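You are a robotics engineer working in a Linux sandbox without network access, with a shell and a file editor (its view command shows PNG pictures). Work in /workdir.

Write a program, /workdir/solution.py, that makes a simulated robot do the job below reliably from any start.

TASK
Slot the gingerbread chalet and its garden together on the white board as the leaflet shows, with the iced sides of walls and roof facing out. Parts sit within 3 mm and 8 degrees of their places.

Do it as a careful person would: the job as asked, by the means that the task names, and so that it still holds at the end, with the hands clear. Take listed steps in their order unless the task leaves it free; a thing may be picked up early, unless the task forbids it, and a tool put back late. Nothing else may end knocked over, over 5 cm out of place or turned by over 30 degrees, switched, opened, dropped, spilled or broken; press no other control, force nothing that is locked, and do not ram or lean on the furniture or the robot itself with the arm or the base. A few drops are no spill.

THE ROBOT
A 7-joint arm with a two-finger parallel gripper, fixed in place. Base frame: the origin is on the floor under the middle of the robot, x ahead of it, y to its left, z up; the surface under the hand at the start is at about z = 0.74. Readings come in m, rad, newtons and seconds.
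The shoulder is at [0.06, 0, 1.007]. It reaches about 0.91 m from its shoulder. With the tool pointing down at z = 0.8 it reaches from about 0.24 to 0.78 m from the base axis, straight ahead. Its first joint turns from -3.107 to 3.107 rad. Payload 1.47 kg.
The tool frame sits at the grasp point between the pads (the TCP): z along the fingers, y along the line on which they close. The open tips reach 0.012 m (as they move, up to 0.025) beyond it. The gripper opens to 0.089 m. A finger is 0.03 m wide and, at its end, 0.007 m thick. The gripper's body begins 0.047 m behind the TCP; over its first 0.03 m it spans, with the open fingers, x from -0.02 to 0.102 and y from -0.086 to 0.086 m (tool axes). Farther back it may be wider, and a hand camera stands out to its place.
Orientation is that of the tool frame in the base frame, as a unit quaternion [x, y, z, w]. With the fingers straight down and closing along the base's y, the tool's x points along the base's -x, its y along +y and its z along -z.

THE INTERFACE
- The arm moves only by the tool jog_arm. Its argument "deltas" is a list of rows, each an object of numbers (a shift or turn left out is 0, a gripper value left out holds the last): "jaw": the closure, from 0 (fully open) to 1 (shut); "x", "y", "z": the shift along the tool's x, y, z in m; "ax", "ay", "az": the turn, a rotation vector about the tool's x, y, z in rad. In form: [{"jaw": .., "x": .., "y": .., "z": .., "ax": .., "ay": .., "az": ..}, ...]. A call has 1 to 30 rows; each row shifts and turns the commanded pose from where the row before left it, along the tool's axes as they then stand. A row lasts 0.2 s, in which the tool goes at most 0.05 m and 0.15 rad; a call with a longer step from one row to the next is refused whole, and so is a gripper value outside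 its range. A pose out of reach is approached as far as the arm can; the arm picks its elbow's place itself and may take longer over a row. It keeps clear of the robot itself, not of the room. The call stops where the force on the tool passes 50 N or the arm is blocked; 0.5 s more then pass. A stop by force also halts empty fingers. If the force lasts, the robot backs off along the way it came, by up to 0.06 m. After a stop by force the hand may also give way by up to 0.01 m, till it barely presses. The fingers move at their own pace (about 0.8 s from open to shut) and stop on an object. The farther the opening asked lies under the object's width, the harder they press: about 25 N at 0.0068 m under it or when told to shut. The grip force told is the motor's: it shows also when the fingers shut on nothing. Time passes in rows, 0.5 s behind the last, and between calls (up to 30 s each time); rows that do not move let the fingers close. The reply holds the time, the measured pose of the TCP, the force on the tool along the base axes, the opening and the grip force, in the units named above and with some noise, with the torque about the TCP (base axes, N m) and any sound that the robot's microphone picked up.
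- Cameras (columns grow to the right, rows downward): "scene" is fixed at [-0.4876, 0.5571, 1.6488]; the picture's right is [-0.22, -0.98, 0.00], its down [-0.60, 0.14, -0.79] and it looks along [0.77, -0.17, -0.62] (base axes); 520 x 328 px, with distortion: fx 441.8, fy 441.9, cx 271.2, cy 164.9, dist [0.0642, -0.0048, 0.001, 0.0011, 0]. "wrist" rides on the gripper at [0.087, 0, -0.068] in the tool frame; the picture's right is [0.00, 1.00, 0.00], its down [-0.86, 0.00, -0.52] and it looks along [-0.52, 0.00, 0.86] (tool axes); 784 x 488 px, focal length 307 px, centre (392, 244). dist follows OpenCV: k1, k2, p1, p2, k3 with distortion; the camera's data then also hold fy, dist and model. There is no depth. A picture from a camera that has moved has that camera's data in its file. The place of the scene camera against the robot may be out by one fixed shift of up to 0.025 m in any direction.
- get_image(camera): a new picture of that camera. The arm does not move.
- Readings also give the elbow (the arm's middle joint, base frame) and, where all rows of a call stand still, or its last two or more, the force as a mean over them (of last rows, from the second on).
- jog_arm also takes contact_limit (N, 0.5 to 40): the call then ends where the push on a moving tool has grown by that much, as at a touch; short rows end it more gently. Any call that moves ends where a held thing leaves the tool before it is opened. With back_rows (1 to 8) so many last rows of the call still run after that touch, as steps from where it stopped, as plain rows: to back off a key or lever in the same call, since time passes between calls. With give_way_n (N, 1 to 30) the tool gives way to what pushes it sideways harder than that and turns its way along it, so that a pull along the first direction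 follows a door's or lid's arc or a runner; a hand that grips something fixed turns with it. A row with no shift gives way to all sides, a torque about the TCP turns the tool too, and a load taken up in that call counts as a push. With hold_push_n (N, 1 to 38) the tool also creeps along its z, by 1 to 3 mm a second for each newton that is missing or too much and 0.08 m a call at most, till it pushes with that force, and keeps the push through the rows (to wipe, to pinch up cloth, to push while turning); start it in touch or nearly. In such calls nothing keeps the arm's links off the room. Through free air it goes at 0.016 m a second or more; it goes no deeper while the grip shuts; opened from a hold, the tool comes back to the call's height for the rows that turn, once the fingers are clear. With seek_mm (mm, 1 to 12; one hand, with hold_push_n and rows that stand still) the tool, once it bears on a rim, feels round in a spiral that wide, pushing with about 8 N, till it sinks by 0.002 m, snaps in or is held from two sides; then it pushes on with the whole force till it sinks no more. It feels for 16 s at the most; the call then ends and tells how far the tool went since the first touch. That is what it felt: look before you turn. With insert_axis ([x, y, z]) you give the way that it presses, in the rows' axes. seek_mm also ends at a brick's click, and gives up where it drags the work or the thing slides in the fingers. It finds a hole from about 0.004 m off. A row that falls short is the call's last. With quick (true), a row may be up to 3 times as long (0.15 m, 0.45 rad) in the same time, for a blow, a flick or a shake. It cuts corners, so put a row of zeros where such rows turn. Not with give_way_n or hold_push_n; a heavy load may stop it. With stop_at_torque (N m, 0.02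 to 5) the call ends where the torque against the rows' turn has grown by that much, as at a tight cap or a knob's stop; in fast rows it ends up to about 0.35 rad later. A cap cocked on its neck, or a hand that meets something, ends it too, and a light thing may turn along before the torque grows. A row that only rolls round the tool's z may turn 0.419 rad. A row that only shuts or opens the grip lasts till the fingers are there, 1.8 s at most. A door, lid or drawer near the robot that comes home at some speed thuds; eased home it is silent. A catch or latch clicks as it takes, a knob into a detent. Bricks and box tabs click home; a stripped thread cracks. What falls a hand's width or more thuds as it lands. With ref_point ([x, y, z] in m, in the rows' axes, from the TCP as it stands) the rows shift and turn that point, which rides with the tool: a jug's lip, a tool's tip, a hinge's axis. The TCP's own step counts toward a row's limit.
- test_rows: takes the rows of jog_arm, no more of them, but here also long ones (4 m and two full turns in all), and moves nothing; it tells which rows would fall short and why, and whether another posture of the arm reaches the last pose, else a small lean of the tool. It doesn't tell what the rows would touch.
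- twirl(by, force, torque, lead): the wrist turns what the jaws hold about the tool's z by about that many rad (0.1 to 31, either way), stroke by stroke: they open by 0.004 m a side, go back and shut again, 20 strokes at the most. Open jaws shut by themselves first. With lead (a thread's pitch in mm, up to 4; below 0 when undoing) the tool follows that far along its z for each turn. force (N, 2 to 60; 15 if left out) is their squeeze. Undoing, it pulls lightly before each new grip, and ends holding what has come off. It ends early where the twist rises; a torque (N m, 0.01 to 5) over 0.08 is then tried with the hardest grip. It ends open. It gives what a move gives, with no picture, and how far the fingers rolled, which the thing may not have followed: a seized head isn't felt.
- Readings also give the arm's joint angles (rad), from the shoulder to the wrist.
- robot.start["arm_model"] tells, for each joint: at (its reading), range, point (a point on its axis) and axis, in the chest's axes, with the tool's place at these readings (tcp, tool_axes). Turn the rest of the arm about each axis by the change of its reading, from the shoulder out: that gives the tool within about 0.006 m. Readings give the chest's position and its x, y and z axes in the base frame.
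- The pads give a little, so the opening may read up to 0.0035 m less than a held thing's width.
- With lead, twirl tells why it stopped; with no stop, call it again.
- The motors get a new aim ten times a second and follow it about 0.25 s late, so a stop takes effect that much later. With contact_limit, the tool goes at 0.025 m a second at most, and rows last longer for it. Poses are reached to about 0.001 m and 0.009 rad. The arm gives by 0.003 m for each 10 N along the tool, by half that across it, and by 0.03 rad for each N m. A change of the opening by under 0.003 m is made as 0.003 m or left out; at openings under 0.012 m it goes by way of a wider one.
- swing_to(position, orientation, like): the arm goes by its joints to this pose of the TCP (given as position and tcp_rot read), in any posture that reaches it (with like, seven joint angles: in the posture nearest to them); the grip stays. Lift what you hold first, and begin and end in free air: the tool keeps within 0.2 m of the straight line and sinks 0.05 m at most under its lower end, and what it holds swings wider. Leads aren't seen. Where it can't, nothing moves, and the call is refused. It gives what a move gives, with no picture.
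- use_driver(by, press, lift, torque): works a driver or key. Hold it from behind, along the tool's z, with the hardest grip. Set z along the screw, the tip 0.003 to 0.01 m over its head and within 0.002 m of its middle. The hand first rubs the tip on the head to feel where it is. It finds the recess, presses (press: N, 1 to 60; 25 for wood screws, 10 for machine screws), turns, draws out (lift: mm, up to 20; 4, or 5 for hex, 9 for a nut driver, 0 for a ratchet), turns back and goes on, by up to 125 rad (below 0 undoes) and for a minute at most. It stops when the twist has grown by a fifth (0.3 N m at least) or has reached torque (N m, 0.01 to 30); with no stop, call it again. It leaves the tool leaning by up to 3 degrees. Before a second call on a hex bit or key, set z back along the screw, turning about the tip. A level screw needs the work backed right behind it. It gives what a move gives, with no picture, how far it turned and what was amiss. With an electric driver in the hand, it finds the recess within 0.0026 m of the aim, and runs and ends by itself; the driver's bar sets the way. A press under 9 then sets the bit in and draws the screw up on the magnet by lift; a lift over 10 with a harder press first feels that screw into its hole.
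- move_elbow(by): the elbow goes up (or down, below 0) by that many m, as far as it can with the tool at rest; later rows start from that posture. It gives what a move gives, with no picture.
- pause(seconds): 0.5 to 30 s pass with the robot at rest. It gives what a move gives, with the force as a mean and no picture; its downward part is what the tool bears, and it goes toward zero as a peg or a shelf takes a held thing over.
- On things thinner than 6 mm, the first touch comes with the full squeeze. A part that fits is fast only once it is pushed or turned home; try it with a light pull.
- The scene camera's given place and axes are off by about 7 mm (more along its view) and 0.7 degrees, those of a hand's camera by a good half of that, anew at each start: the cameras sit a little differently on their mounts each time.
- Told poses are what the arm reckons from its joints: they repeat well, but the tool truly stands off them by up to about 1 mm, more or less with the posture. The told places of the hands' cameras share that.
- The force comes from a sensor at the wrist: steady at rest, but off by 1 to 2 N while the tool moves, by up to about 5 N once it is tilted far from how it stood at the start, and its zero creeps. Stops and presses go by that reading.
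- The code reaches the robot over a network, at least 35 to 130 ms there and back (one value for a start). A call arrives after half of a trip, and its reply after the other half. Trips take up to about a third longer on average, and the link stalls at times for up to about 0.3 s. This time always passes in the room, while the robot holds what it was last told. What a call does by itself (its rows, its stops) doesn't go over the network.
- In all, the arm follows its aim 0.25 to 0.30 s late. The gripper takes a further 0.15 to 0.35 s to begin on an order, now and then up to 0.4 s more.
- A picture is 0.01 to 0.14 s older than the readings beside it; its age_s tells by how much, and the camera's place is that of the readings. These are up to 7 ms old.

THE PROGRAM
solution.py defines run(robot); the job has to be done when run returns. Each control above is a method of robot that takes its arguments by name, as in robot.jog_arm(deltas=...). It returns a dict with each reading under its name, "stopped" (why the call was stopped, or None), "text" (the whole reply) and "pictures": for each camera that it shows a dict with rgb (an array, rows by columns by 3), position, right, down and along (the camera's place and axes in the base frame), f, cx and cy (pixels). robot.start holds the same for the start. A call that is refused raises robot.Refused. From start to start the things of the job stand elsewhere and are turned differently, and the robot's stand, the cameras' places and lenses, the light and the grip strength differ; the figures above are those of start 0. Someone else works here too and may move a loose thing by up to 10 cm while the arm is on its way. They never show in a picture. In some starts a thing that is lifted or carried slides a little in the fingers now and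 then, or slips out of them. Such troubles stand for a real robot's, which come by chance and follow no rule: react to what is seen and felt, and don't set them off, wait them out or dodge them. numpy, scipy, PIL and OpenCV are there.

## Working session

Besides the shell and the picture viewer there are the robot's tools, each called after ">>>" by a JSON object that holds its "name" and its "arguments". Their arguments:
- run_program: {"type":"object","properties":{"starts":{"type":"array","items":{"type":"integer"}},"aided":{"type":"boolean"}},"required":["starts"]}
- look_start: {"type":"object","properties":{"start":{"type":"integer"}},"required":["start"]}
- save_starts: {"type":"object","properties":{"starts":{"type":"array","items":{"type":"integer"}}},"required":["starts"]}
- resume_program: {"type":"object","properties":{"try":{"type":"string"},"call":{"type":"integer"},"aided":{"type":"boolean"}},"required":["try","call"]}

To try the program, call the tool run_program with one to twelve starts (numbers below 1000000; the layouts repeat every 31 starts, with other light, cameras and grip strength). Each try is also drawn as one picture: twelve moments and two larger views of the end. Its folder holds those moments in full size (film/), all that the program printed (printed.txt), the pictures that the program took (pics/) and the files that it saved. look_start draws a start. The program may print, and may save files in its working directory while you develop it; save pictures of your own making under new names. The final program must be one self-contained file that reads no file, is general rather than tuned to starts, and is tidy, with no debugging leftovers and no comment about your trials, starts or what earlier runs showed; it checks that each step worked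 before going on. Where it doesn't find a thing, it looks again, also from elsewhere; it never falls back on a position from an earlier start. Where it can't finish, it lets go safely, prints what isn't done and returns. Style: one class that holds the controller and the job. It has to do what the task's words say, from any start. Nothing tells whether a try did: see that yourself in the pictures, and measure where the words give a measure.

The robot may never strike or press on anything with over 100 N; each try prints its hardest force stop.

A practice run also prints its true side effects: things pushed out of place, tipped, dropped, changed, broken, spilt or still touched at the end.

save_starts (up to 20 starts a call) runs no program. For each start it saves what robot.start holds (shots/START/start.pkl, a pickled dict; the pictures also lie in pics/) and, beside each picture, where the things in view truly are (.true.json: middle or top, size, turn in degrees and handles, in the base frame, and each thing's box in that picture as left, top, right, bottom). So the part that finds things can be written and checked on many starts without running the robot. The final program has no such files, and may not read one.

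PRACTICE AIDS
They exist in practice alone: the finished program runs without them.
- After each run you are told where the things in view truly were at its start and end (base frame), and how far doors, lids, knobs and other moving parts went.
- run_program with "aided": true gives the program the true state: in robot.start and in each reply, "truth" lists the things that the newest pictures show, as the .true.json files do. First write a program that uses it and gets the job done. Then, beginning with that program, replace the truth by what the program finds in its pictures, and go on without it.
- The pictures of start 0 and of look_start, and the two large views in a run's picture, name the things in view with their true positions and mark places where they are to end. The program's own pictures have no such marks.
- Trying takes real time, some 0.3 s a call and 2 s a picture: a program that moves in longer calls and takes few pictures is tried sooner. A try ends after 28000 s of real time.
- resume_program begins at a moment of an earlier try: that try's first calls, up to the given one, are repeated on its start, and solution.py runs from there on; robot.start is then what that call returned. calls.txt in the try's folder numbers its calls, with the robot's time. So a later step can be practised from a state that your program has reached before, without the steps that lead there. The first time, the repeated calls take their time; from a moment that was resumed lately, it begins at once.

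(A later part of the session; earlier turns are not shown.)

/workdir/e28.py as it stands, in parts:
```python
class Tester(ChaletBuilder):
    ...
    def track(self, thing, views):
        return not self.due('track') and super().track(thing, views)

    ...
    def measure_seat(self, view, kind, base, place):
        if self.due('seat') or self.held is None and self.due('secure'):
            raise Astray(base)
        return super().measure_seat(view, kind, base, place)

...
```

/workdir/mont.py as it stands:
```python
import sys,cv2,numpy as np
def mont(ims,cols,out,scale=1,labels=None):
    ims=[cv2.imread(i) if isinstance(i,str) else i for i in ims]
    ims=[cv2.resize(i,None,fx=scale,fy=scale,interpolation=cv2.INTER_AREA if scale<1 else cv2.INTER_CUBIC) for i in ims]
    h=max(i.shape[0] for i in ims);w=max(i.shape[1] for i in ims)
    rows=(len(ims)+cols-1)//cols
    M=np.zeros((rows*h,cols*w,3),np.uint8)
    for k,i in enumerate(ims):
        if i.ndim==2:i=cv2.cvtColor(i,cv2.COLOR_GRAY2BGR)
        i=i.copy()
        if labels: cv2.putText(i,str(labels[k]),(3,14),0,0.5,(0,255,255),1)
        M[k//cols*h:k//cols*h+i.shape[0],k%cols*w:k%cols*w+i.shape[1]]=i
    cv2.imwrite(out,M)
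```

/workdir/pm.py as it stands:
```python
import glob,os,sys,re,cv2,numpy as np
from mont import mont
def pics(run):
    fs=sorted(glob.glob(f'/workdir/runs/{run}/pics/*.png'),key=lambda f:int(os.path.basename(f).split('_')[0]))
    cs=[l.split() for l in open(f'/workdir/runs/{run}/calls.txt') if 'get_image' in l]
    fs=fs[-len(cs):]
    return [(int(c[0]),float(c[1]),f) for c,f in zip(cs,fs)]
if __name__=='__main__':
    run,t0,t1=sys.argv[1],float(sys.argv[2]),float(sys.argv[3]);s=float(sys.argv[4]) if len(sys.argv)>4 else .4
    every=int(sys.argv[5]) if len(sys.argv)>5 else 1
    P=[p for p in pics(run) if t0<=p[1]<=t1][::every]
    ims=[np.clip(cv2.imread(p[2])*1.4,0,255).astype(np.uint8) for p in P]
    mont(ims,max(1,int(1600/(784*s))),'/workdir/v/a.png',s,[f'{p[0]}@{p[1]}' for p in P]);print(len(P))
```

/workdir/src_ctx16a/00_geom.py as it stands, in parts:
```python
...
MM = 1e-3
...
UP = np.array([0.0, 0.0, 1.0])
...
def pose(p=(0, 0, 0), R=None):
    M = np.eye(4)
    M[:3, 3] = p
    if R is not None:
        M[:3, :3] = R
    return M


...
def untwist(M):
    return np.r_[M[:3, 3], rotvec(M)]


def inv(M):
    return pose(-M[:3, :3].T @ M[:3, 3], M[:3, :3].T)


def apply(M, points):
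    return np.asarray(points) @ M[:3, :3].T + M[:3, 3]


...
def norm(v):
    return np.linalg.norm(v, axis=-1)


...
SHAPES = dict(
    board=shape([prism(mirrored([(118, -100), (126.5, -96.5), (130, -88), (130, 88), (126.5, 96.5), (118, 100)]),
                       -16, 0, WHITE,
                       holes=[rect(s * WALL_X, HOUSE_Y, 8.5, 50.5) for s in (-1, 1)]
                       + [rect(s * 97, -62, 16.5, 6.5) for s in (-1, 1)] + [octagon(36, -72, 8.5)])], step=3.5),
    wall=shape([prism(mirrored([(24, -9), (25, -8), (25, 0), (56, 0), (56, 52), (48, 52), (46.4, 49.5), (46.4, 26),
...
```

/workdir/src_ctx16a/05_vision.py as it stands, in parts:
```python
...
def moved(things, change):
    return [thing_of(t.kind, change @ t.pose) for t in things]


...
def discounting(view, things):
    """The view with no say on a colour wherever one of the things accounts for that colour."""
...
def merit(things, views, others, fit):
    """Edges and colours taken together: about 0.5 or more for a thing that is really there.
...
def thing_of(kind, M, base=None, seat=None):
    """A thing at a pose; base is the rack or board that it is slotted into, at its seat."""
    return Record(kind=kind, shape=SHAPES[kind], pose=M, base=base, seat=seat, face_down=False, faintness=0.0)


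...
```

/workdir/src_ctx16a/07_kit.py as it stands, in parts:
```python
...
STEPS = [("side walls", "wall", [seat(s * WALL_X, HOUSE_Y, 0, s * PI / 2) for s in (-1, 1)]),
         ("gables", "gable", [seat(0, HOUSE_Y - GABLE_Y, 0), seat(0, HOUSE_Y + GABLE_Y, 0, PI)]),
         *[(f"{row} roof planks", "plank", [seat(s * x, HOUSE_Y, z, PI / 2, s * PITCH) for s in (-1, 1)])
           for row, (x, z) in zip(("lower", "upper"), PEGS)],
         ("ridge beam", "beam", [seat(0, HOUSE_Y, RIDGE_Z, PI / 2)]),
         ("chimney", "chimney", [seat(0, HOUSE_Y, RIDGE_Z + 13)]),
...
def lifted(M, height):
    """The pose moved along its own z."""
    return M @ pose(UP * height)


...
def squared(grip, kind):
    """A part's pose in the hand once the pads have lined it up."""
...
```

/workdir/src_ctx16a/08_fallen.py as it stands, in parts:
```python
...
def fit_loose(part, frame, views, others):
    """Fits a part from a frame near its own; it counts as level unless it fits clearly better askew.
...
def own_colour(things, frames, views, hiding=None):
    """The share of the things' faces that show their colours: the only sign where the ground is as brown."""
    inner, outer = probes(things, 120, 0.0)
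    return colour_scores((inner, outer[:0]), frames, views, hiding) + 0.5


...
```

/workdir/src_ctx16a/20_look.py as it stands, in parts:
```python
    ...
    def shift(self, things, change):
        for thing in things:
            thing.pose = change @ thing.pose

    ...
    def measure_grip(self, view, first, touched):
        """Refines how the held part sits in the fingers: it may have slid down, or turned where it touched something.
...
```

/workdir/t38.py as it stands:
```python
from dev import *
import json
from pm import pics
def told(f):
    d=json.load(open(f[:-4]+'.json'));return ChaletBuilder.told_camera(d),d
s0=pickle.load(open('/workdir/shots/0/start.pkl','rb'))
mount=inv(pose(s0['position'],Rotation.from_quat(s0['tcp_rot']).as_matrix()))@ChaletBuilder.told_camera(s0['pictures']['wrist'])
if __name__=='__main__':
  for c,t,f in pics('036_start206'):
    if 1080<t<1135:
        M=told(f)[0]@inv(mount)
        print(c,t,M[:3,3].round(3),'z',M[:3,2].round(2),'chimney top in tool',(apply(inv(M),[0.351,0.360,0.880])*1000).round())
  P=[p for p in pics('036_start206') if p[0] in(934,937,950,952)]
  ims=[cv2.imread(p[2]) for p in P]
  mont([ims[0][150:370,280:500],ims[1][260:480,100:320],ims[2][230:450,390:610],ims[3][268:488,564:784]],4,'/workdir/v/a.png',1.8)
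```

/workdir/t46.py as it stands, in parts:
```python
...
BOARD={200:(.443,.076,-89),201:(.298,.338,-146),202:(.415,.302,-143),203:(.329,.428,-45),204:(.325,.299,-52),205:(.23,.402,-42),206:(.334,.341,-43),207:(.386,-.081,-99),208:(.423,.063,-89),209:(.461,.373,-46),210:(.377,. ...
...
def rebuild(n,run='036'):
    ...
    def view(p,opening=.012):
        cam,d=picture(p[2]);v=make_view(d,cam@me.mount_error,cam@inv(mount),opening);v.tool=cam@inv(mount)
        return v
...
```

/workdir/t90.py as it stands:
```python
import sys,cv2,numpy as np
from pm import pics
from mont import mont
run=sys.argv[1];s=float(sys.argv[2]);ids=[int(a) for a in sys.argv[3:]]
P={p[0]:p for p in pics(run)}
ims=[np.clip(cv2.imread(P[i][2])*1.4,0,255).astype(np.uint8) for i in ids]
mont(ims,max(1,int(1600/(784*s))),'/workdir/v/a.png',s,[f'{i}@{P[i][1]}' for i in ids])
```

```bash
cd /workdir && cat dev.py | head -40; cat > t91.py <<'E'
from t46 import *
BOARD[414]=(.364,.322,-45)
me=rebuild(414,'061')
np.set_printoptions(precision=2,suppress=True,linewidth=200)
B0=me.board.pose.copy();print(B0)
me.log=lambda *a:print('   ',*a)
P={p[0]:p for p in me.P}
for name,kind,seats in STEPS[:2]:
    for s in seats: me.things.append(thing_of(kind,me.board.pose@s,me.board,s))
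seats=STEPS[2][2]+STEPS[3][2]
def near(v): return min(seats,key=lambda s:norm((me.board.pose@s)[:3,3]-apply(v.tool,UP*.03)))
for grp in ((442,444,489,493),(512,514,544,548),(565,567,590,594)):
    s=near(me.view(P[grp[2]]))
    for k,i in enumerate(grp):
        v=me.view(P[i],.029 if k<3 else .037)
        if k==0:
            g=squared(inv(me.view(P[489]).tool)@B0@near(me.view(P[489])),'plank')
            part=thing_of('plank',v.tool@g);me.things.append(part);me.held=part;me.grip=g
        me.tool=v.tool;me.opening=.029
        print(i)
        if k<3:
            part.pose=v.tool@me.grip;me.measure_grip(v,k==0,k==2)
        else:
            part.base,part.seat,part.pose=me.board,s,me.board.pose@s
        f=me.measure_seat(v,'plank',me.board,s)
        print('  board',untwist(inv(B0)@me.board.pose)*1000,'part in seat',(inv(f)@part.pose)[:3,3]*1000,'tool in true seat',(inv(B0@s)@v.tool)[:3,3]*1000,'grip',me.grip[:3,3]*1000)
E
python t91.py
```

```text
import pickle,sys,glob,time
exec(compile(''.join(open(_f).read() for _f in sorted(glob.glob('/workdir/src/*.py'))),'/workdir/solution.py','exec'))
from mont import mont
np.set_printoptions(precision=2,suppress=True,linewidth=170)
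def overlay(view,things,s=2,gain=1.3,mask=True,crop=None,others=()):
    im=view.rgb[...,::-1].astype(float)*gain
    if mask: im[~view.seen]+=[40,0,0]
    im=cv2.resize(np.clip(im,0,255).astype(np.uint8),None,fx=s,fy=s,interpolation=cv2.INTER_CUBIC)
    if things:
        p,d,o=visible_edges(view,things,others);u=project(view,p)[0]
        for a,oo in zip(u,norm(o)>0): cv2.circle(im,tuple(np.round(((a+.5)*s-.5)*16).astype(int)),12,(255,255,0) if oo else (255,0,255),-1,cv2.LINE_AA,4)
    if crop is not None:
        c=project(view,apply(things[0].pose,things[0].shape.middle))[0]*s
        im=cv2.getRectSubPix(im,crop,tuple(map(float,np.round(c))))
    return im
KIND={'gingerbread board':'board','gingerbread side wall':'wall','gingerbread gable':'gable','gingerbread roof plank':'plank','sugar ridge beam':'beam','red-dotted fir half':'red_fir','white-dotted fir half':'white_fir','gingerbread chimney':'chimney','marzipan toadstool':'toadstool'}
def T(kind,M): return Record(kind=kind,shape=SHAPES[kind],pose=M)
def true_things(truth):
    out=[]
    for t in truth:
        k=KIND.get(t['name'])
        if k is None: continue
        R=rot(0,0,np.radians(t['yaw']+(90 if k in('plank','beam') else 0)))
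        th=T(k,pose(np.array(t['centre'])-R@SHAPES[k].middle,R));th.tilt=t['tilt'];th.centre=np.array(t['centre']);out.append(th)
    return out
def old(n,x=None):
    P=pickle.load(open('/workdir/runs/'+n+'.pkl','rb'))
    return P
def survey(n):
    d=pickle.load(open(glob.glob(f'/workdir/runs/*_start{n}/survey.pkl')[-1],'rb'))
    th=true_things(d['truth']);B=th[0]
    told=[ChaletBuilder.told_camera(P) for P in d['pics']]
    V=[make_view(P,c,P['tool'],P['opening']) for P,c in zip(d['pics'],told)]
    S=[]
    for v in V:
        r=fit_edges([B],B.pose,[v],[.01]*3+[.02]*3,[.014,.007,.003,.001]);r=fit_edges(moved([B],r.change),r.frame,[v],[.02]*3+[.05]*3,[.001,.001]);r.seen=inv(v.camera)@r.frame
        if r.count>120 and r.support>.6:S.append((v.camera,r))
    X,M,res=hand_eye(S,B.pose)
    for v in V: v.camera=v.camera@X
    d['X']=X;d['res']=res;d['dB']=untwist(inv(B.pose)@M);B.pose=M
[[ 0.71  0.71  0.    0.36]
 [-0.71  0.71  0.    0.32]
 [ 0.   -0.    1.    0.76]
 [ 0.    0.    0.    1.  ]]
442
    grip [ 1.14  0.32  1.29 -0.39 11.01  1.42] 137 0.8428571428571429 0.8552631578947368 -0.4244269288811574
    track board [-0.31  0.31 -0.   -2.09 -2.06  0.9 ] 578 0.896 0.8932874354561101 True
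    anchor [-0.12 -0.04 -0.43  1.18 -1.87 -0.56] 220 0.8654708520179372
  board [-0.33  0.32 -0.   -2.09 -2.06  0.9 ] part in seat [  0.01 -17.18  67.53] tool in true seat [  0.58 -16.21  92.44] grip [-0.08  0.32 25.25]
444
    grip [-0.2  -0.    0.57 -0.   -5.78 -1.27] 137 0.9142857142857143 0.9078947368421053 -0.3623711370588061
    track board [-0.06  0.09 -0.02 -0.56  0.14 -0.24] 470 0.8557692307692307 0.8224101479915433 True
    anchor [ 0.31 -0.35 -0.06  2.46 -0.87 -6.47] 215 0.8302752293577982
  board [-0.39  0.42 -0.03 -2.65 -1.91  0.67] part in seat [-0.44  0.67 26.53] tool in true seat [ 0.62  1.   52.36] grip [-0.32  0.32 25.81]
489
    grip [-0.21 -0.03 -0.95 -0.53 -2.89 -2.51] 126 0.9302325581395349 0.9 -0.30333079470668345
    track board [ 0.43 -0.13  0.25 -2.49  8.91 -0.85] 439 0.8265895953757225 0.6244343891402715 False
    track board [-0.18 -0.    1.08  1.7  -0.65 -1.12] 154 0.9866666666666667 0.9044585987261147 True
    anchor [ 0.82 -0.58 -1.    0.34 -1.27 -3.9 ] 183 0.8010752688172043
  board [-0.57  0.4   1.06 -0.96 -2.55 -0.46] part in seat [-0.54 -0.15 -1.02] tool in true seat [ 1.05 -0.31 23.96] grip [-0.54  0.29 24.86]
493
    track board [ 0.31 -0.08 -0.7  -3.44  3.67 -1.26] 725 0.906801007556675 0.7843406593406593 True
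    anchor [-0.   -0.71 -1.04 -1.78 -4.84 -3.14] 215 0.9403669724770642
  board [-0.23  0.35  0.35 -4.4   1.12 -1.71] part in seat [0.01 0.71 1.04] tool in true seat [ 1.02 -0.49 74.36] grip [-0.54  0.29 24.86]
512
    grip [ 1.02  0.24  0.76  0.94 10.76  2.55] 139 0.8028169014084507 0.8157894736842105 -0.3825031411378453
    track board [ 1.17  0.24 -0.37  0.19  1.08 -0.26] 675 0.8544973544973545 0.8407079646017699 True
    anchor [-0.05 -0.2  -0.44 -1.13 -2.93  0.83] 189 0.8177083333333334
  board [ 0.94  0.59 -0.01 -4.2   2.2  -1.96] part in seat [-0.06 18.97 68.98] tool in true seat [ 0.81 17.74 93.6 ] grip [-0.2   0.23 24.73]
514
    grip [-0.14 -0.05  0.32  0.02 -3.77 -0.74] 139 0.8732394366197183 0.8289473684210527 -0.4309775271566299
    track board [ 0.06 -0.28 -0.42 -0.21  2.89  1.33] 585 0.8607242339832869 0.8231292517006803 True
    anchor [ 0.14  0.04 -0.1  -4.34 -2.82  2.88] 165 0.875
  board [ 1.02  0.31 -0.43 -4.41  5.08 -0.62] part in seat [ 0.89 -0.12 27.38] tool in true seat [ 1.83 -1.47 52.23] grip [-0.37  0.19 25.05]
544
    grip [-0.04  0.06 -0.29  0.4   3.49  0.49] 127 0.8846153846153846 0.90625 -0.3177283182897895
    track board [-0.23 -0.18  0.44 -1.08 -6.15  1.19] 516 0.8129770992366412 0.7630057803468208 True
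    anchor [ 0.4  -0.2  -0.2   4.95 -1.2   2.41] 181 0.907608695652174
  board [ 0.74  0.13  0.01 -5.49 -1.07  0.54] part in seat [-0.17 -0.48  0.02] tool in true seat [ 0.97 -1.06 24.82] grip [-0.38  0.25 24.76]
548
    track board [ 0.17  0.39 -0.19  1.76  2.79  0.79] 822 0.8156934306569343 0.8254545454545454 True
    anchor [ 0.02  0.08 -0.45  1.13 -1.77  0.5 ] 199 0.8663366336633663
  board [ 0.93  0.51 -0.18 -3.73  1.72  1.34] part in seat [-0.02 -0.08  0.45] tool in true seat [ 1.33 -1.47 74.47] grip [-0.38  0.25 24.76]
565
    grip [ 1.    0.33  1.09 -0.18  7.23  0.5 ] 137 0.75 0.5921052631578947 -0.4057483919620582
      slid? [0.47 0.31 2.51 0.73 4.91 0.56] 0.8642857142857143 0.868421052631579 -0.20647686939610507 True
    track board [-1.17  0.01  1.7  -2.72 -7.73 -0.5 ] 685 0.8740875912408759 0.8953488372093024 True
    anchor [ 0.41  0.29  0.14 -0.58 -1.14 -2.29] 86 0.8089887640449438
  board [-0.3   0.54  1.52 -6.45 -6.01  0.82] part in seat [ -2.24 -12.8   50.61] tool in true seat [  0.27 -11.71  78.73] grip [-0.78  0.3  26.47]
567
    grip [ 0.02 -0.01 -0.01  1.72 -1.77 -0.65] 137 0.9285714285714286 0.8947368421052632 -0.21489007395549042
    track board [-0.1   0.02  0.06 -1.76 -2.37 -0.27] 595 0.8651960784313726 0.7909698996655519 True
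    anchor [ 0.24 -0.13 -0.62  2.19 -2.86 -3.89] 108 0.8468468468468469
  board [-0.43  0.57  1.58 -8.21 -8.38  0.55] part in seat [ 0.35 -0.1  27.28] tool in true seat [ 2.61  0.76 54.64] grip [-0.78  0.27 26.46]
590
    grip [-0.08 -0.06 -0.64 -2.03  0.83  0.11] 128 0.9389312977099237 0.9428571428571428 -0.15475110451995244
    track board [ 0.05 -0.02 -0.24  0.17  4.23 -0.51] 606 0.8149100257069408 0.7372742200328407 True
    anchor [ 0.34  0.05 -0.32 -1.03  0.78 -4.4 ] 117 0.7833333333333333
  board [-0.34  0.55  1.34 -8.05 -4.15  0.06] part in seat [-0.63  0.48  6.59] tool in true seat [ 1.8   1.25 33.31] grip [-0.85  0.23 25.82]
594
    track board [-0.1   0.09  0.39  0.86  0.6   0.79] 897 0.5803698435277382 0.6188888888888889 False
    track board [-0.28  0.13  0.13 -0.29 -1.48  1.38] 151 0.9848484848484849 0.974025974025974 True
    anchor [-0.19 -0.62 -0.78  1.74 -2.92 -3.53] 132 0.7333333333333333
  board [-0.63  0.68  1.47 -8.34 -5.64  1.43] part in seat [0.19 0.63 0.78] tool in true seat [ 1.29  2.51 83.96] grip [-0.85  0.23 25.82]
```

```bash
cd /workdir && python pm.py 061_start414 724 1460 0.33
```

```text
80
```

View /workdir/v/a.png

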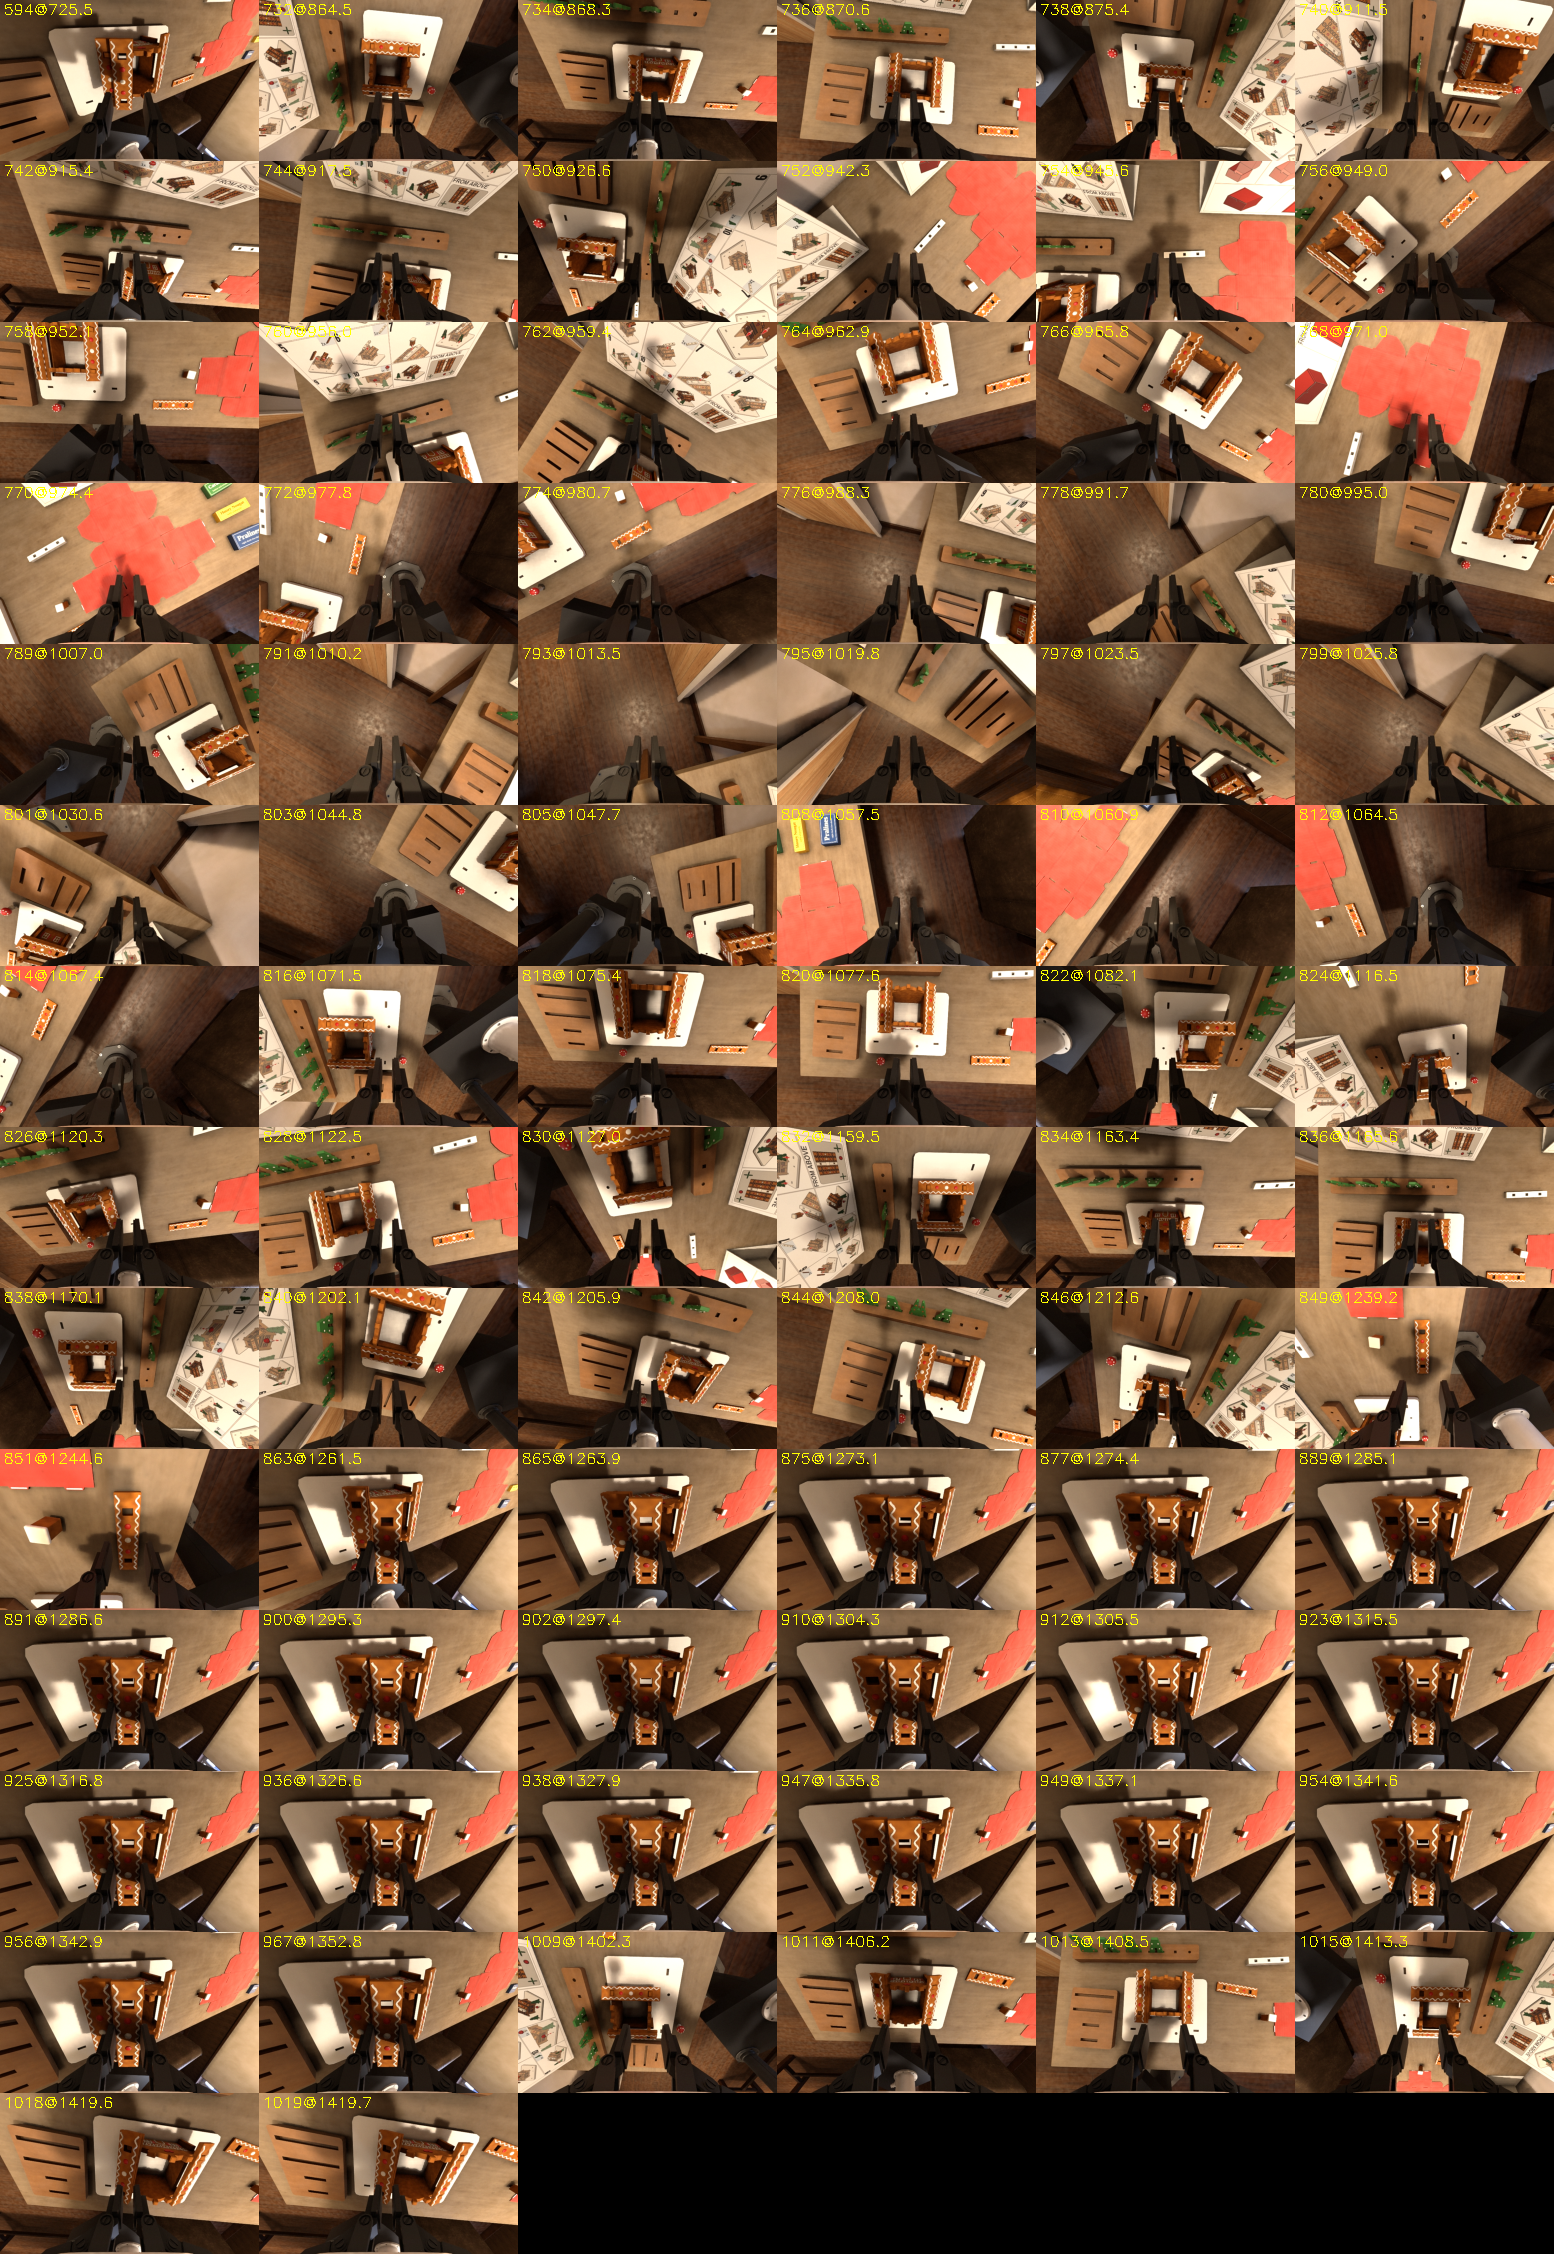

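```bash
cd /workdir && python t90.py 061_start414 1.0 740 842 863 1018; cat src/08_fallen.py
```

```text
def relief(things, centre, cells):
    """The heights of the things' tops on a square grid about a point of the table."""
    points = cloud(things)
    index = np.round((points[:, :2] - centre[:2]) / CELL).astype(int) + cells
    near = ((index >= 0) & (index <= 2 * cells)).all(1)
    heights = np.full((2 * cells + 1, 2 * cells + 1), centre[2], np.float32)
    np.maximum.at(heights, tuple(index[near].T), points[near, 2])
    return cv2.morphologyEx(heights, cv2.MORPH_CLOSE, np.ones((5, 5), np.uint8))


def settled(part, ground, centre, radius, most_lean):
    """Frames in which a part that is given about its middle comes to rest on the things of the ground."""
    places = grid_around(centre, round(radius / 2 / CELL) * 2 * CELL, 2 * CELL).swapaxes(0, 1)
    span, border = 2 * len(places) - 1, int(part.shape.radius / CELL) + 2
    windows = np.lib.stride_tricks.sliding_window_view(relief(ground, centre, span // 2 + border), (span, span))
    points = cloud([part])
    points = spread_out(points[points[:, 2] < -1.5 * MM], 90)
    if part.kind in LONG:
        yaws, leans = np.arange(48) * PI / 48, itertools.product(LEANS, LEANS[:7])
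    elif abs(part.pose[2, 2]) < 0.9:
        on_edge = part.kind in FIRS and abs(part.pose[2, 1]) < 0.5
        yaws = np.arange(0, 2 * PI, 0.007 / part.shape.radius)
        leans = itertools.product(LEANS[:1 if on_edge else 5], repeat=2)
    else:
        yaws, leans = np.arange(0, 2 * PI / HANDLING[part.kind].spins, 0.007 / part.shape.radius), [(0, 0)]
    leans = sorted((lean for lean in leans if norm(lean) < most_lean), key=norm)
    frames = np.tile(np.eye(4), (len(yaws), *places.shape[:2], 1, 1))
    frames[..., :3, 3] = places + UP
    for frame, yaw in zip(frames, yaws):
        for pitch, roll in leans:
            R = rot(0, 0, yaw) @ rot(0, pitch, 0) @ rot(roll, 0, 0)
            turned = (points @ R.T).astype(np.float32)
            i, j = np.round(turned[:, :2] / CELL).astype(int).T + border
            height = (windows[i, j, ::2, ::2] - turned[:, 2, None, None]).max(0)
            lower = height < frame[..., 2, 3] - 0.3 * MM
            frame[lower, :3, :3], frame[lower, 2, 3] = R, height[lower]
    return frames[:, norm(places - centre) < radius].reshape(-1, 4, 4)


def propped(part, others):
    """Whether something that is higher than the part's lowest point lies within its outline."""
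    points = cloud(others)
    return outline_gap(part, points[points[:, 2] > cloud([part])[:, 2].min() + 2 * MM]) < 3 * MM


def fit_loose(part, frame, views, others):
    """Fits a part from a frame near its own; it counts as level unless it fits clearly better askew.

    Its shadow can make a flat plank look rolled, which it cannot be unless something props it up."""
    def refine(start, tilt, widths):
        return fit_edges(moved([part], start), start, views, [3 * MM] * 3 + [tilt, tilt, 0.1], widths, others)

    askew = refine(refine(frame, 0.1, [5 * MM, 3 * MM, 1.5 * MM]).frame, 0.1, [3 * MM, 1.5 * MM])
    up, leaning = askew.frame[:3, 2], part.kind in LONG and propped(moved([part], askew.frame)[0], others)
    if up[2] < (0.999 if leaning else 0.992 if part.kind in FIRS else 0.9):
        return askew
    flat = refine(pose(askew.frame[:3, 3], rot(np.cross(up, UP)) @ askew.frame[:3, :3]), 0.004, [3 * MM, 1.5 * MM])
    return flat if flat.support > askew.support - 0.08 else askew


def own_colour(things, frames, views, hiding=None):
    """The share of the things' faces that show their colours: the only sign where the ground is as brown."""
    inner, outer = probes(things, 120, 0.0)
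    return colour_scores((inner, outer[:0]), frames, views, hiding) + 0.5


def likely_frames(kind, views, shown, centre, radius, others):
    """Pairs of a part given about its middle and a frame in which the colours suggest that it has come to rest."""
    near = [t for t in others if norm(level(middle(t) - centre)) < radius + t.shape.radius + SHAPES[kind].radius]
    low = [t for t in near if cloud([t])[:, 2].max() < centre[2] + 0.035]
    grounds = [(low, 1.0), (near, 1.0), (near, 0.28)][:1 if len(low) == len(near) else 3 if kind in LONG else 2]
    for turn, (ground, most_lean) in itertools.product(RESTS.get(kind, []), grounds):
        part = thing_of(kind, pose(-rot(turn) @ SHAPES[kind].middle, rot(turn)))
        frames = settled(part, ground, centre, radius, most_lean)
        if kind in SMALL and ground is near:
            score = (own_colour([part], frames, views) - 0.5) * (frames[:, 2, 3] > centre[2] + ROOF)
        else:
            score = colour_scores(probes([part], 70, 5 * MM), frames, shown)
        if kind == "plank":
            dots = np.swapaxes(frames[:, :3, :3] @ DOTS.T + frames[:, :3, 3:], 1, 2)
            red = np.hstack([pixels(view.looks, project(view, dots)[0], RED) for view in shown])
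            score += 0.5 * red.clip(0).sum(1) / ((red >= 0).sum(1) + 1)
        for other in (t for t in others if t.kind == kind):
            score[norm(frames[:, :3, 3] - middle(other)) < 7 * MM] = 0
        for _ in range(12):
            frame = frames[score.argmax()]
            if score.max() < 0.05:
                break
            score[(norm(frames[:, :3, 3] - frame[:3, 3]) < 7 * MM) & (abs(frames[:, :3, 0] @ frame[:3, 0]) > 0.95)] = 0
            yield part, frame


def detect_loose(kind, views, centre, radius, others, slots):
    """How sure the likeliest pose of a part is, and the part there; it may rest on other things or in a slot."""
    def judge(part, frame):
        fit = fit_loose(part, frame, views, others)
        things = moved([part], fit.frame)
        evidence = merit(things, shown, others, fit)
        if kind in SMALL and fit.frame[2, 3] > centre[2] + ROOF:
            evidence = max(evidence, own_colour(things, np.eye(4)[None], views, [things + others, others])[0] - 0.57)
        new = not any(same(things[0], t) for t in others)
        score = new * min(1.0, 2 * evidence / LEAST_MERIT[kind]) * fit.support / (0.68 if kind in FIRS else 0.72)
        return Record(score=score, things=things, part=part, frame=fit.frame)

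    shown, upright = [discounting(view, others) for view in views], thing_of(kind, pose(-SHAPES[kind].middle))
    starts = [(upright, slot @ inv(upright.pose)) for slot in slots]
    tries = [judge(*start) for start in starts + list(likely_frames(kind, views, shown, centre, radius, others))]
    best = max(tries, key=lambda found: found.score, default=Record(score=0.0, things=None))
    if 0.5 < best.score < 1.15:
        turns = [(0.4, 0, 0), (-0.4, 0, 0), (0, 0.25, 0), (0, -0.25, 0)] + [(PI / 2, 0, 0)] * (kind in LONG)
        tries = [best] + [judge(best.part, best.frame @ pose(R=rot(turn))) for turn in turns]
        best = max(tries, key=lambda found: found.score)
    return best.score, best.things
```

View /workdir/v/a.png

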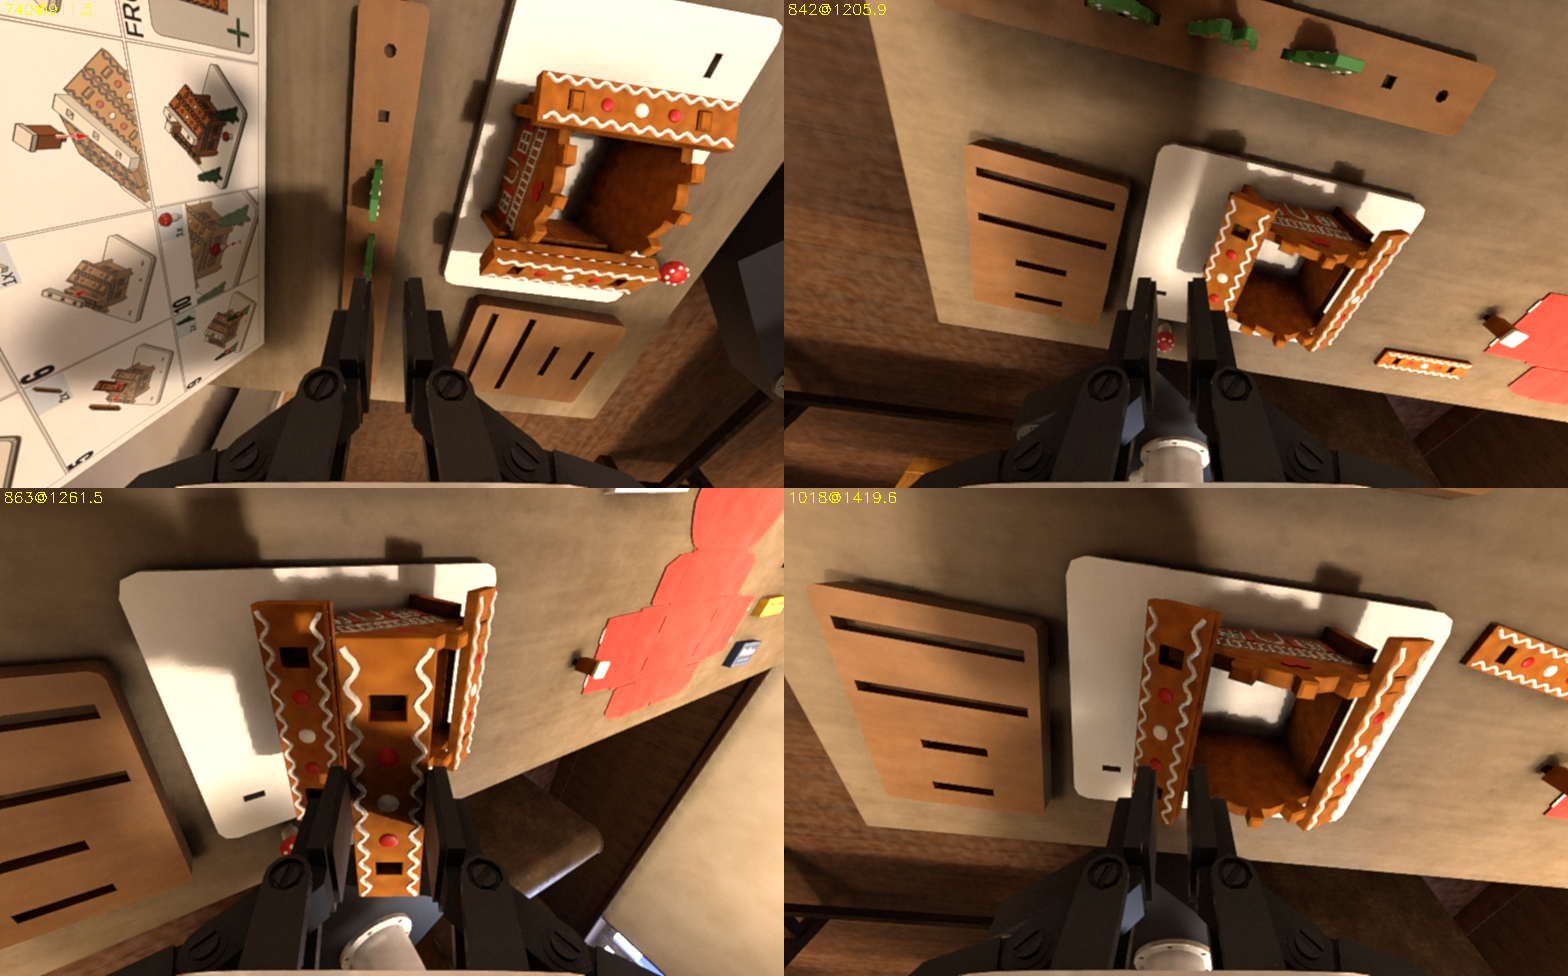

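```bash
cd /workdir && cat resume.sh; cat > t92.py <<'E'
from t46 import *
BOARD[414]=(.364,.322,-45)
me=rebuild(414,'061')
P={p[0]:p for p in me.P}
for name,kind,seats in STEPS[:3]:
    for s in seats: me.things.append(thing_of(kind,me.board.pose@s,me.board,s))
B0=me.board.pose.copy()
up=thing_of('plank',pose(-SHAPES['plank'].middle))
for ids in ((732,734,736,738),(816,818,820,822),(840,842,844,846),(1009,1011,1013,1015)):
    V=[me.view(P[i]) for i in ids]
    for tracked in (0,1):
        if tracked: print('track',me.track(me.board,V),untwist(inv(B0)@me.board.pose)*1000)
        shown=[discounting(v,me.things) for v in V]
        for t in me.things[-2:]:
            fit=fit_loose(up,lifted(t.pose,8*MM)@inv(up.pose),V,me.things)
            th=moved([up],fit.frame)
            print(ids,'off',untwist(inv(t.pose)@th[0].pose)*1000,'sup %.2f cross %.2f merit %.2f own %.2f'%(fit.support,fit.crosswise,merit(th,shown,me.things,fit),own_colour(th,np.eye(4)[None],V,[th+me.things,me.things])[0]),'plain merit %.2f'%merit(th,V,me.things,fit))
    me.shift(me.things,B0@inv(me.board.pose))
E
python t92.py
```

```text
#!/bin/bash
# ./resume.sh RUN T [epilogue.py] : solution.py = src + state of that run's checkpoint at time T; prints the call number
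cd /workdir
python3 - "$@" <<'PY'
import sys,glob,base64,zlib,pickle
run,T=sys.argv[1],float(sys.argv[2])
d=f'runs/{run}'
f=min(glob.glob(d+'/state*.pkl'),key=lambda f:abs(float(f.split('state')[1][:-4])-T));t=float(f.split('state')[1][:-4])
st=pickle.load(open(f,'rb'))
for th in st['things']+[x for g in st['missing'] for x in g]+[x for x in [st['origin']] if x]: th.shape=None
blob=base64.b64encode(zlib.compress(pickle.dumps(st))).decode()
calls=[l.split() for l in open(d+'/calls.txt')]
calls=[c for c in calls if c[0].isdigit()]
k=min(range(len(calls)),key=lambda i:abs(float(calls[i][1])-t))
while k+1<len(calls) and calls[k+1][3]=='get_image' and 0: k+=1
src=''.join(open(x).read() for x in sorted(glob.glob('src/*.py')))
src+=f'''

def restored(robot):
    import pickle,zlib,base64
    b=ChaletBuilder.__new__(ChaletBuilder);b.__dict__.update(pickle.loads(zlib.decompress(base64.b64decode("{blob}"))));b.robot=robot
    for t in b.things+[x for g in b.missing for x in g]: t.shape=SHAPES[t.kind];t.__dict__.setdefault('faintness',0.0)
    b.__dict__.setdefault('doubt',1e-6);b.__dict__.setdefault('vacant',[]);b.__dict__.setdefault('blocked',[])
    b.rest();b.aim=b.tool.copy()
    return b
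def run(robot):
    restored(robot).assemble()
'''
if len(sys.argv)>3: src+=open(sys.argv[3]).read()
open('solution.py','w').write(src)
print(d,f,'call',calls[k])
PY
(732, 734, 736, 738) off [  1.71   0.16   7.47 -84.04   2.65   1.94] sup 0.89 cross 0.84 merit 0.12 own 0.54 plain merit 0.23
(732, 734, 736, 738) off [  1.05  -2.07   0.42 175.39  -4.52   0.66] sup 0.84 cross 0.88 merit -0.02 own 0.40 plain merit 0.18
track True [ 1.21  0.35  0.42 -6.25  5.26 -1.54]
(732, 734, 736, 738) off [  0.86   1.82   7.73 -89.3   -3.53   0.13] sup 0.89 cross 0.83 merit 0.14 own 0.54 plain merit 0.23
(732, 734, 736, 738) off [  0.36  -0.76   1.46 163.17  26.05 -11.73] sup 0.72 cross 0.78 merit -0.01 own 0.42 plain merit 0.14
(816, 818, 820, 822) off [   1.86    0.5     6.83 -110.43   -2.49   -4.51] sup 0.82 cross 0.91 merit 0.17 own 0.57 plain merit 0.20
(816, 818, 820, 822) off [  1.1   -1.62   0.02 225.58 -12.42  11.83] sup 0.73 cross 0.71 merit -0.02 own 0.37 plain merit 0.11
track True [ 0.77  0.19  0.07 -3.49  7.45 -0.43]
(816, 818, 820, 822) off [   1.42    1.7     6.99 -126.61   -6.15   -5.34] sup 0.82 cross 0.90 merit 0.22 own 0.58 plain merit 0.21
(816, 818, 820, 822) off [  0.     0.43   3.76 265.51  -4.89   4.7 ] sup 0.68 cross 0.65 merit -0.01 own 0.42 plain merit 0.07
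(840, 842, 844, 846) off [   1.74    0.34    6.96 -111.67    2.69    0.95] sup 0.76 cross 0.90 merit 0.06 own 0.56 plain merit 0.20
(840, 842, 844, 846) off [  2.02   0.5    4.44 270.63  -2.2  -21.92] sup 0.60 cross 0.57 merit 0.00 own 0.35 plain merit -0.02
track True [ 1.06  0.45  0.56 -5.93  4.5  -1.17]
(840, 842, 844, 846) off [   0.86    1.88    7.14 -108.12   -2.78   -2.22] sup 0.77 cross 0.90 merit 0.14 own 0.56 plain merit 0.20
(840, 842, 844, 846) off [   5.27   -0.     10.59 -149.29   -8.08    5.2 ] sup 0.42 cross 0.15 merit -0.01 own 0.18 plain merit -0.10
(1009, 1011, 1013, 1015) off [  1.3   -0.59   7.3  -51.4    4.12   2.76] sup 0.73 cross 0.84 merit 0.09 own 0.55 plain merit 0.20
(1009, 1011, 1013, 1015) off [  0.51  -0.66   3.23 157.62  40.82  -3.07] sup 0.64 cross 0.78 merit -0.01 own 0.45 plain merit 0.16
track True [ 1.13  0.2   0.55 -5.31  7.17 -1.47]
(1009, 1011, 1013, 1015) off [  0.67   1.24   7.35 -58.68  -1.33   1.27] sup 0.73 cross 0.84 merit 0.12 own 0.56 plain merit 0.20
(1009, 1011, 1013, 1015) off [  0.03   0.56   2.56 218.58  55.5  -18.48] sup 0.63 cross 0.78 merit -0.01 own 0.42 plain merit 0.12
```

```bash
cd /workdir && sed -n 1,75p src/10_motion.py; sed -n '722,733p' runs/061_start414/calls.txt | tr '\n' ';'; cat ed.py
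```

```text
SHOULDER = np.array([0.06, 0.0, 1.007])
TABLE_GUESS = 0.74
STRAIGHT = 0.645
ROOM = 4.5 * MM
SLANT = 0.06
SCATTER = 0.4 * MM


def azimuth(p):
    return np.arctan2(p[1] - SHOULDER[1], p[0] - SHOULDER[0])


def radius_of(p):
    return norm(level(p - SHOULDER))


def polar(az, radius, z):
    return np.array([SHOULDER[0] + radius * np.cos(az), SHOULDER[1] + radius * np.sin(az), z])


def lean_and_heading(R):
    """Splits tool axes into a lean (rotation vector) and the heading of the upright tool."""
    axis = np.array([R[1, 2], -R[0, 2], 0.0])
    lean = unit(axis) * np.arctan2(norm(axis), -R[2, 2])
    x = rot(-lean) @ R[:3, 0]
    return lean, np.arctan2(-x[1], -x[0])


def winding(M):
    """The heading counted from the outward direction; the last joint is centred at pi."""
    return (lean_and_heading(M)[1] - azimuth(M[:3, 3])) % (2 * PI)


def stretch(M):
    """Distance from the shoulder to the wrist at this tool pose; the arm is straight at 0.65."""
    flange = M[:3, 3] - 0.247 * M[:3, 2] - SHOULDER
    along = flange @ M[:3, 2]
    return np.hypot(along, norm(flange - along * M[:3, 2]) - 0.076)


def within_reach(M):
    """The pose, drawn toward the robot as far as the arm needs."""
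    while stretch(M) > STRAIGHT - 5 * MM and radius_of(M[:3, 3]) > 0.3:
        M = shifted(M, -2 * MM * unit(level(M[:3, 3] - SHOULDER)))
    return M


def cramp(M):
    """Above zero where the wrist comes too near the robot's body, or so near to straight that it may turn over."""
    flange = M[:3, 3] - 0.247 * M[:3, 2] - SHOULDER
    tilt = np.arctan2(M[:3, 2] @ unit(level(flange)), -M[2, 2])
    out, up = norm(level(flange)) - 0.076 * np.cos(tilt), flange[2] - 0.076 * np.sin(tilt)
    span = np.hypot(out, up)
    bend = 1.35 + np.arctan2(up, out) - np.arccos(np.clip((span + 0.0347 / span) / 0.7024, -1, 1)) - tilt
    nearest = min(radius_of(p) for p in apply(M, [(0, 0, -0.25), (0.1, 0, -0.07)]))
    return max((0.22 - nearest) / 0.05, (0.3 - bend) / 0.15)


def strain(M):
    """How awkward a tool pose is for the arm; infinite if it is out of reach."""
    if stretch(M) > STRAIGHT:
        return np.inf
    return sum(max(0.0, x) ** 2 for x in ((stretch(M) - 0.61) / 0.025, (abs(winding(M) - PI) - 2.0) / 0.55, cramp(M)))


def trespass(M, area):
    """A cost for a hand that sticks out of the area that is known to be clear."""
    corners = apply(M, list(itertools.product((-0.04, 0.11), (-0.06, 0.06), (-0.06,))))
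    return (max(0.0, *(beyond(area, corner) - 0.04 for corner in corners)) / 0.05) ** 2


def repetition(M, blocked):
    """A cost for a grip that is much like one on the way to which the hand met something."""
722 851.4 s pause;723 852.2 s jog_arm;724 853.3 s pause;725 854.1 s jog_arm;726 855.7 s jog_arm;727 856.8 s pause;728 858.2 s jog_arm;729 859.0 s jog_arm;730 860.2 s jog_arm;731 864.5 s jog_arm;732 864.5 s get_image;733 868.2 s jog_arm;def sub(f,a,b):
    s=open('/workdir/src/'+f).read();assert s.count(a)==1,(f,a,s.count(a));open('/workdir/src/'+f,'w').write(s.replace(a,b))
def cut(f,a,b,new):
    s=open('/workdir/src/'+f).read();assert s.count(a)==1,(f,a,s.count(a));i=s.index(a);j=s.index(b,i) if b else len(s);open('/workdir/src/'+f,'w').write(s[:i]+new+s[j:])
```

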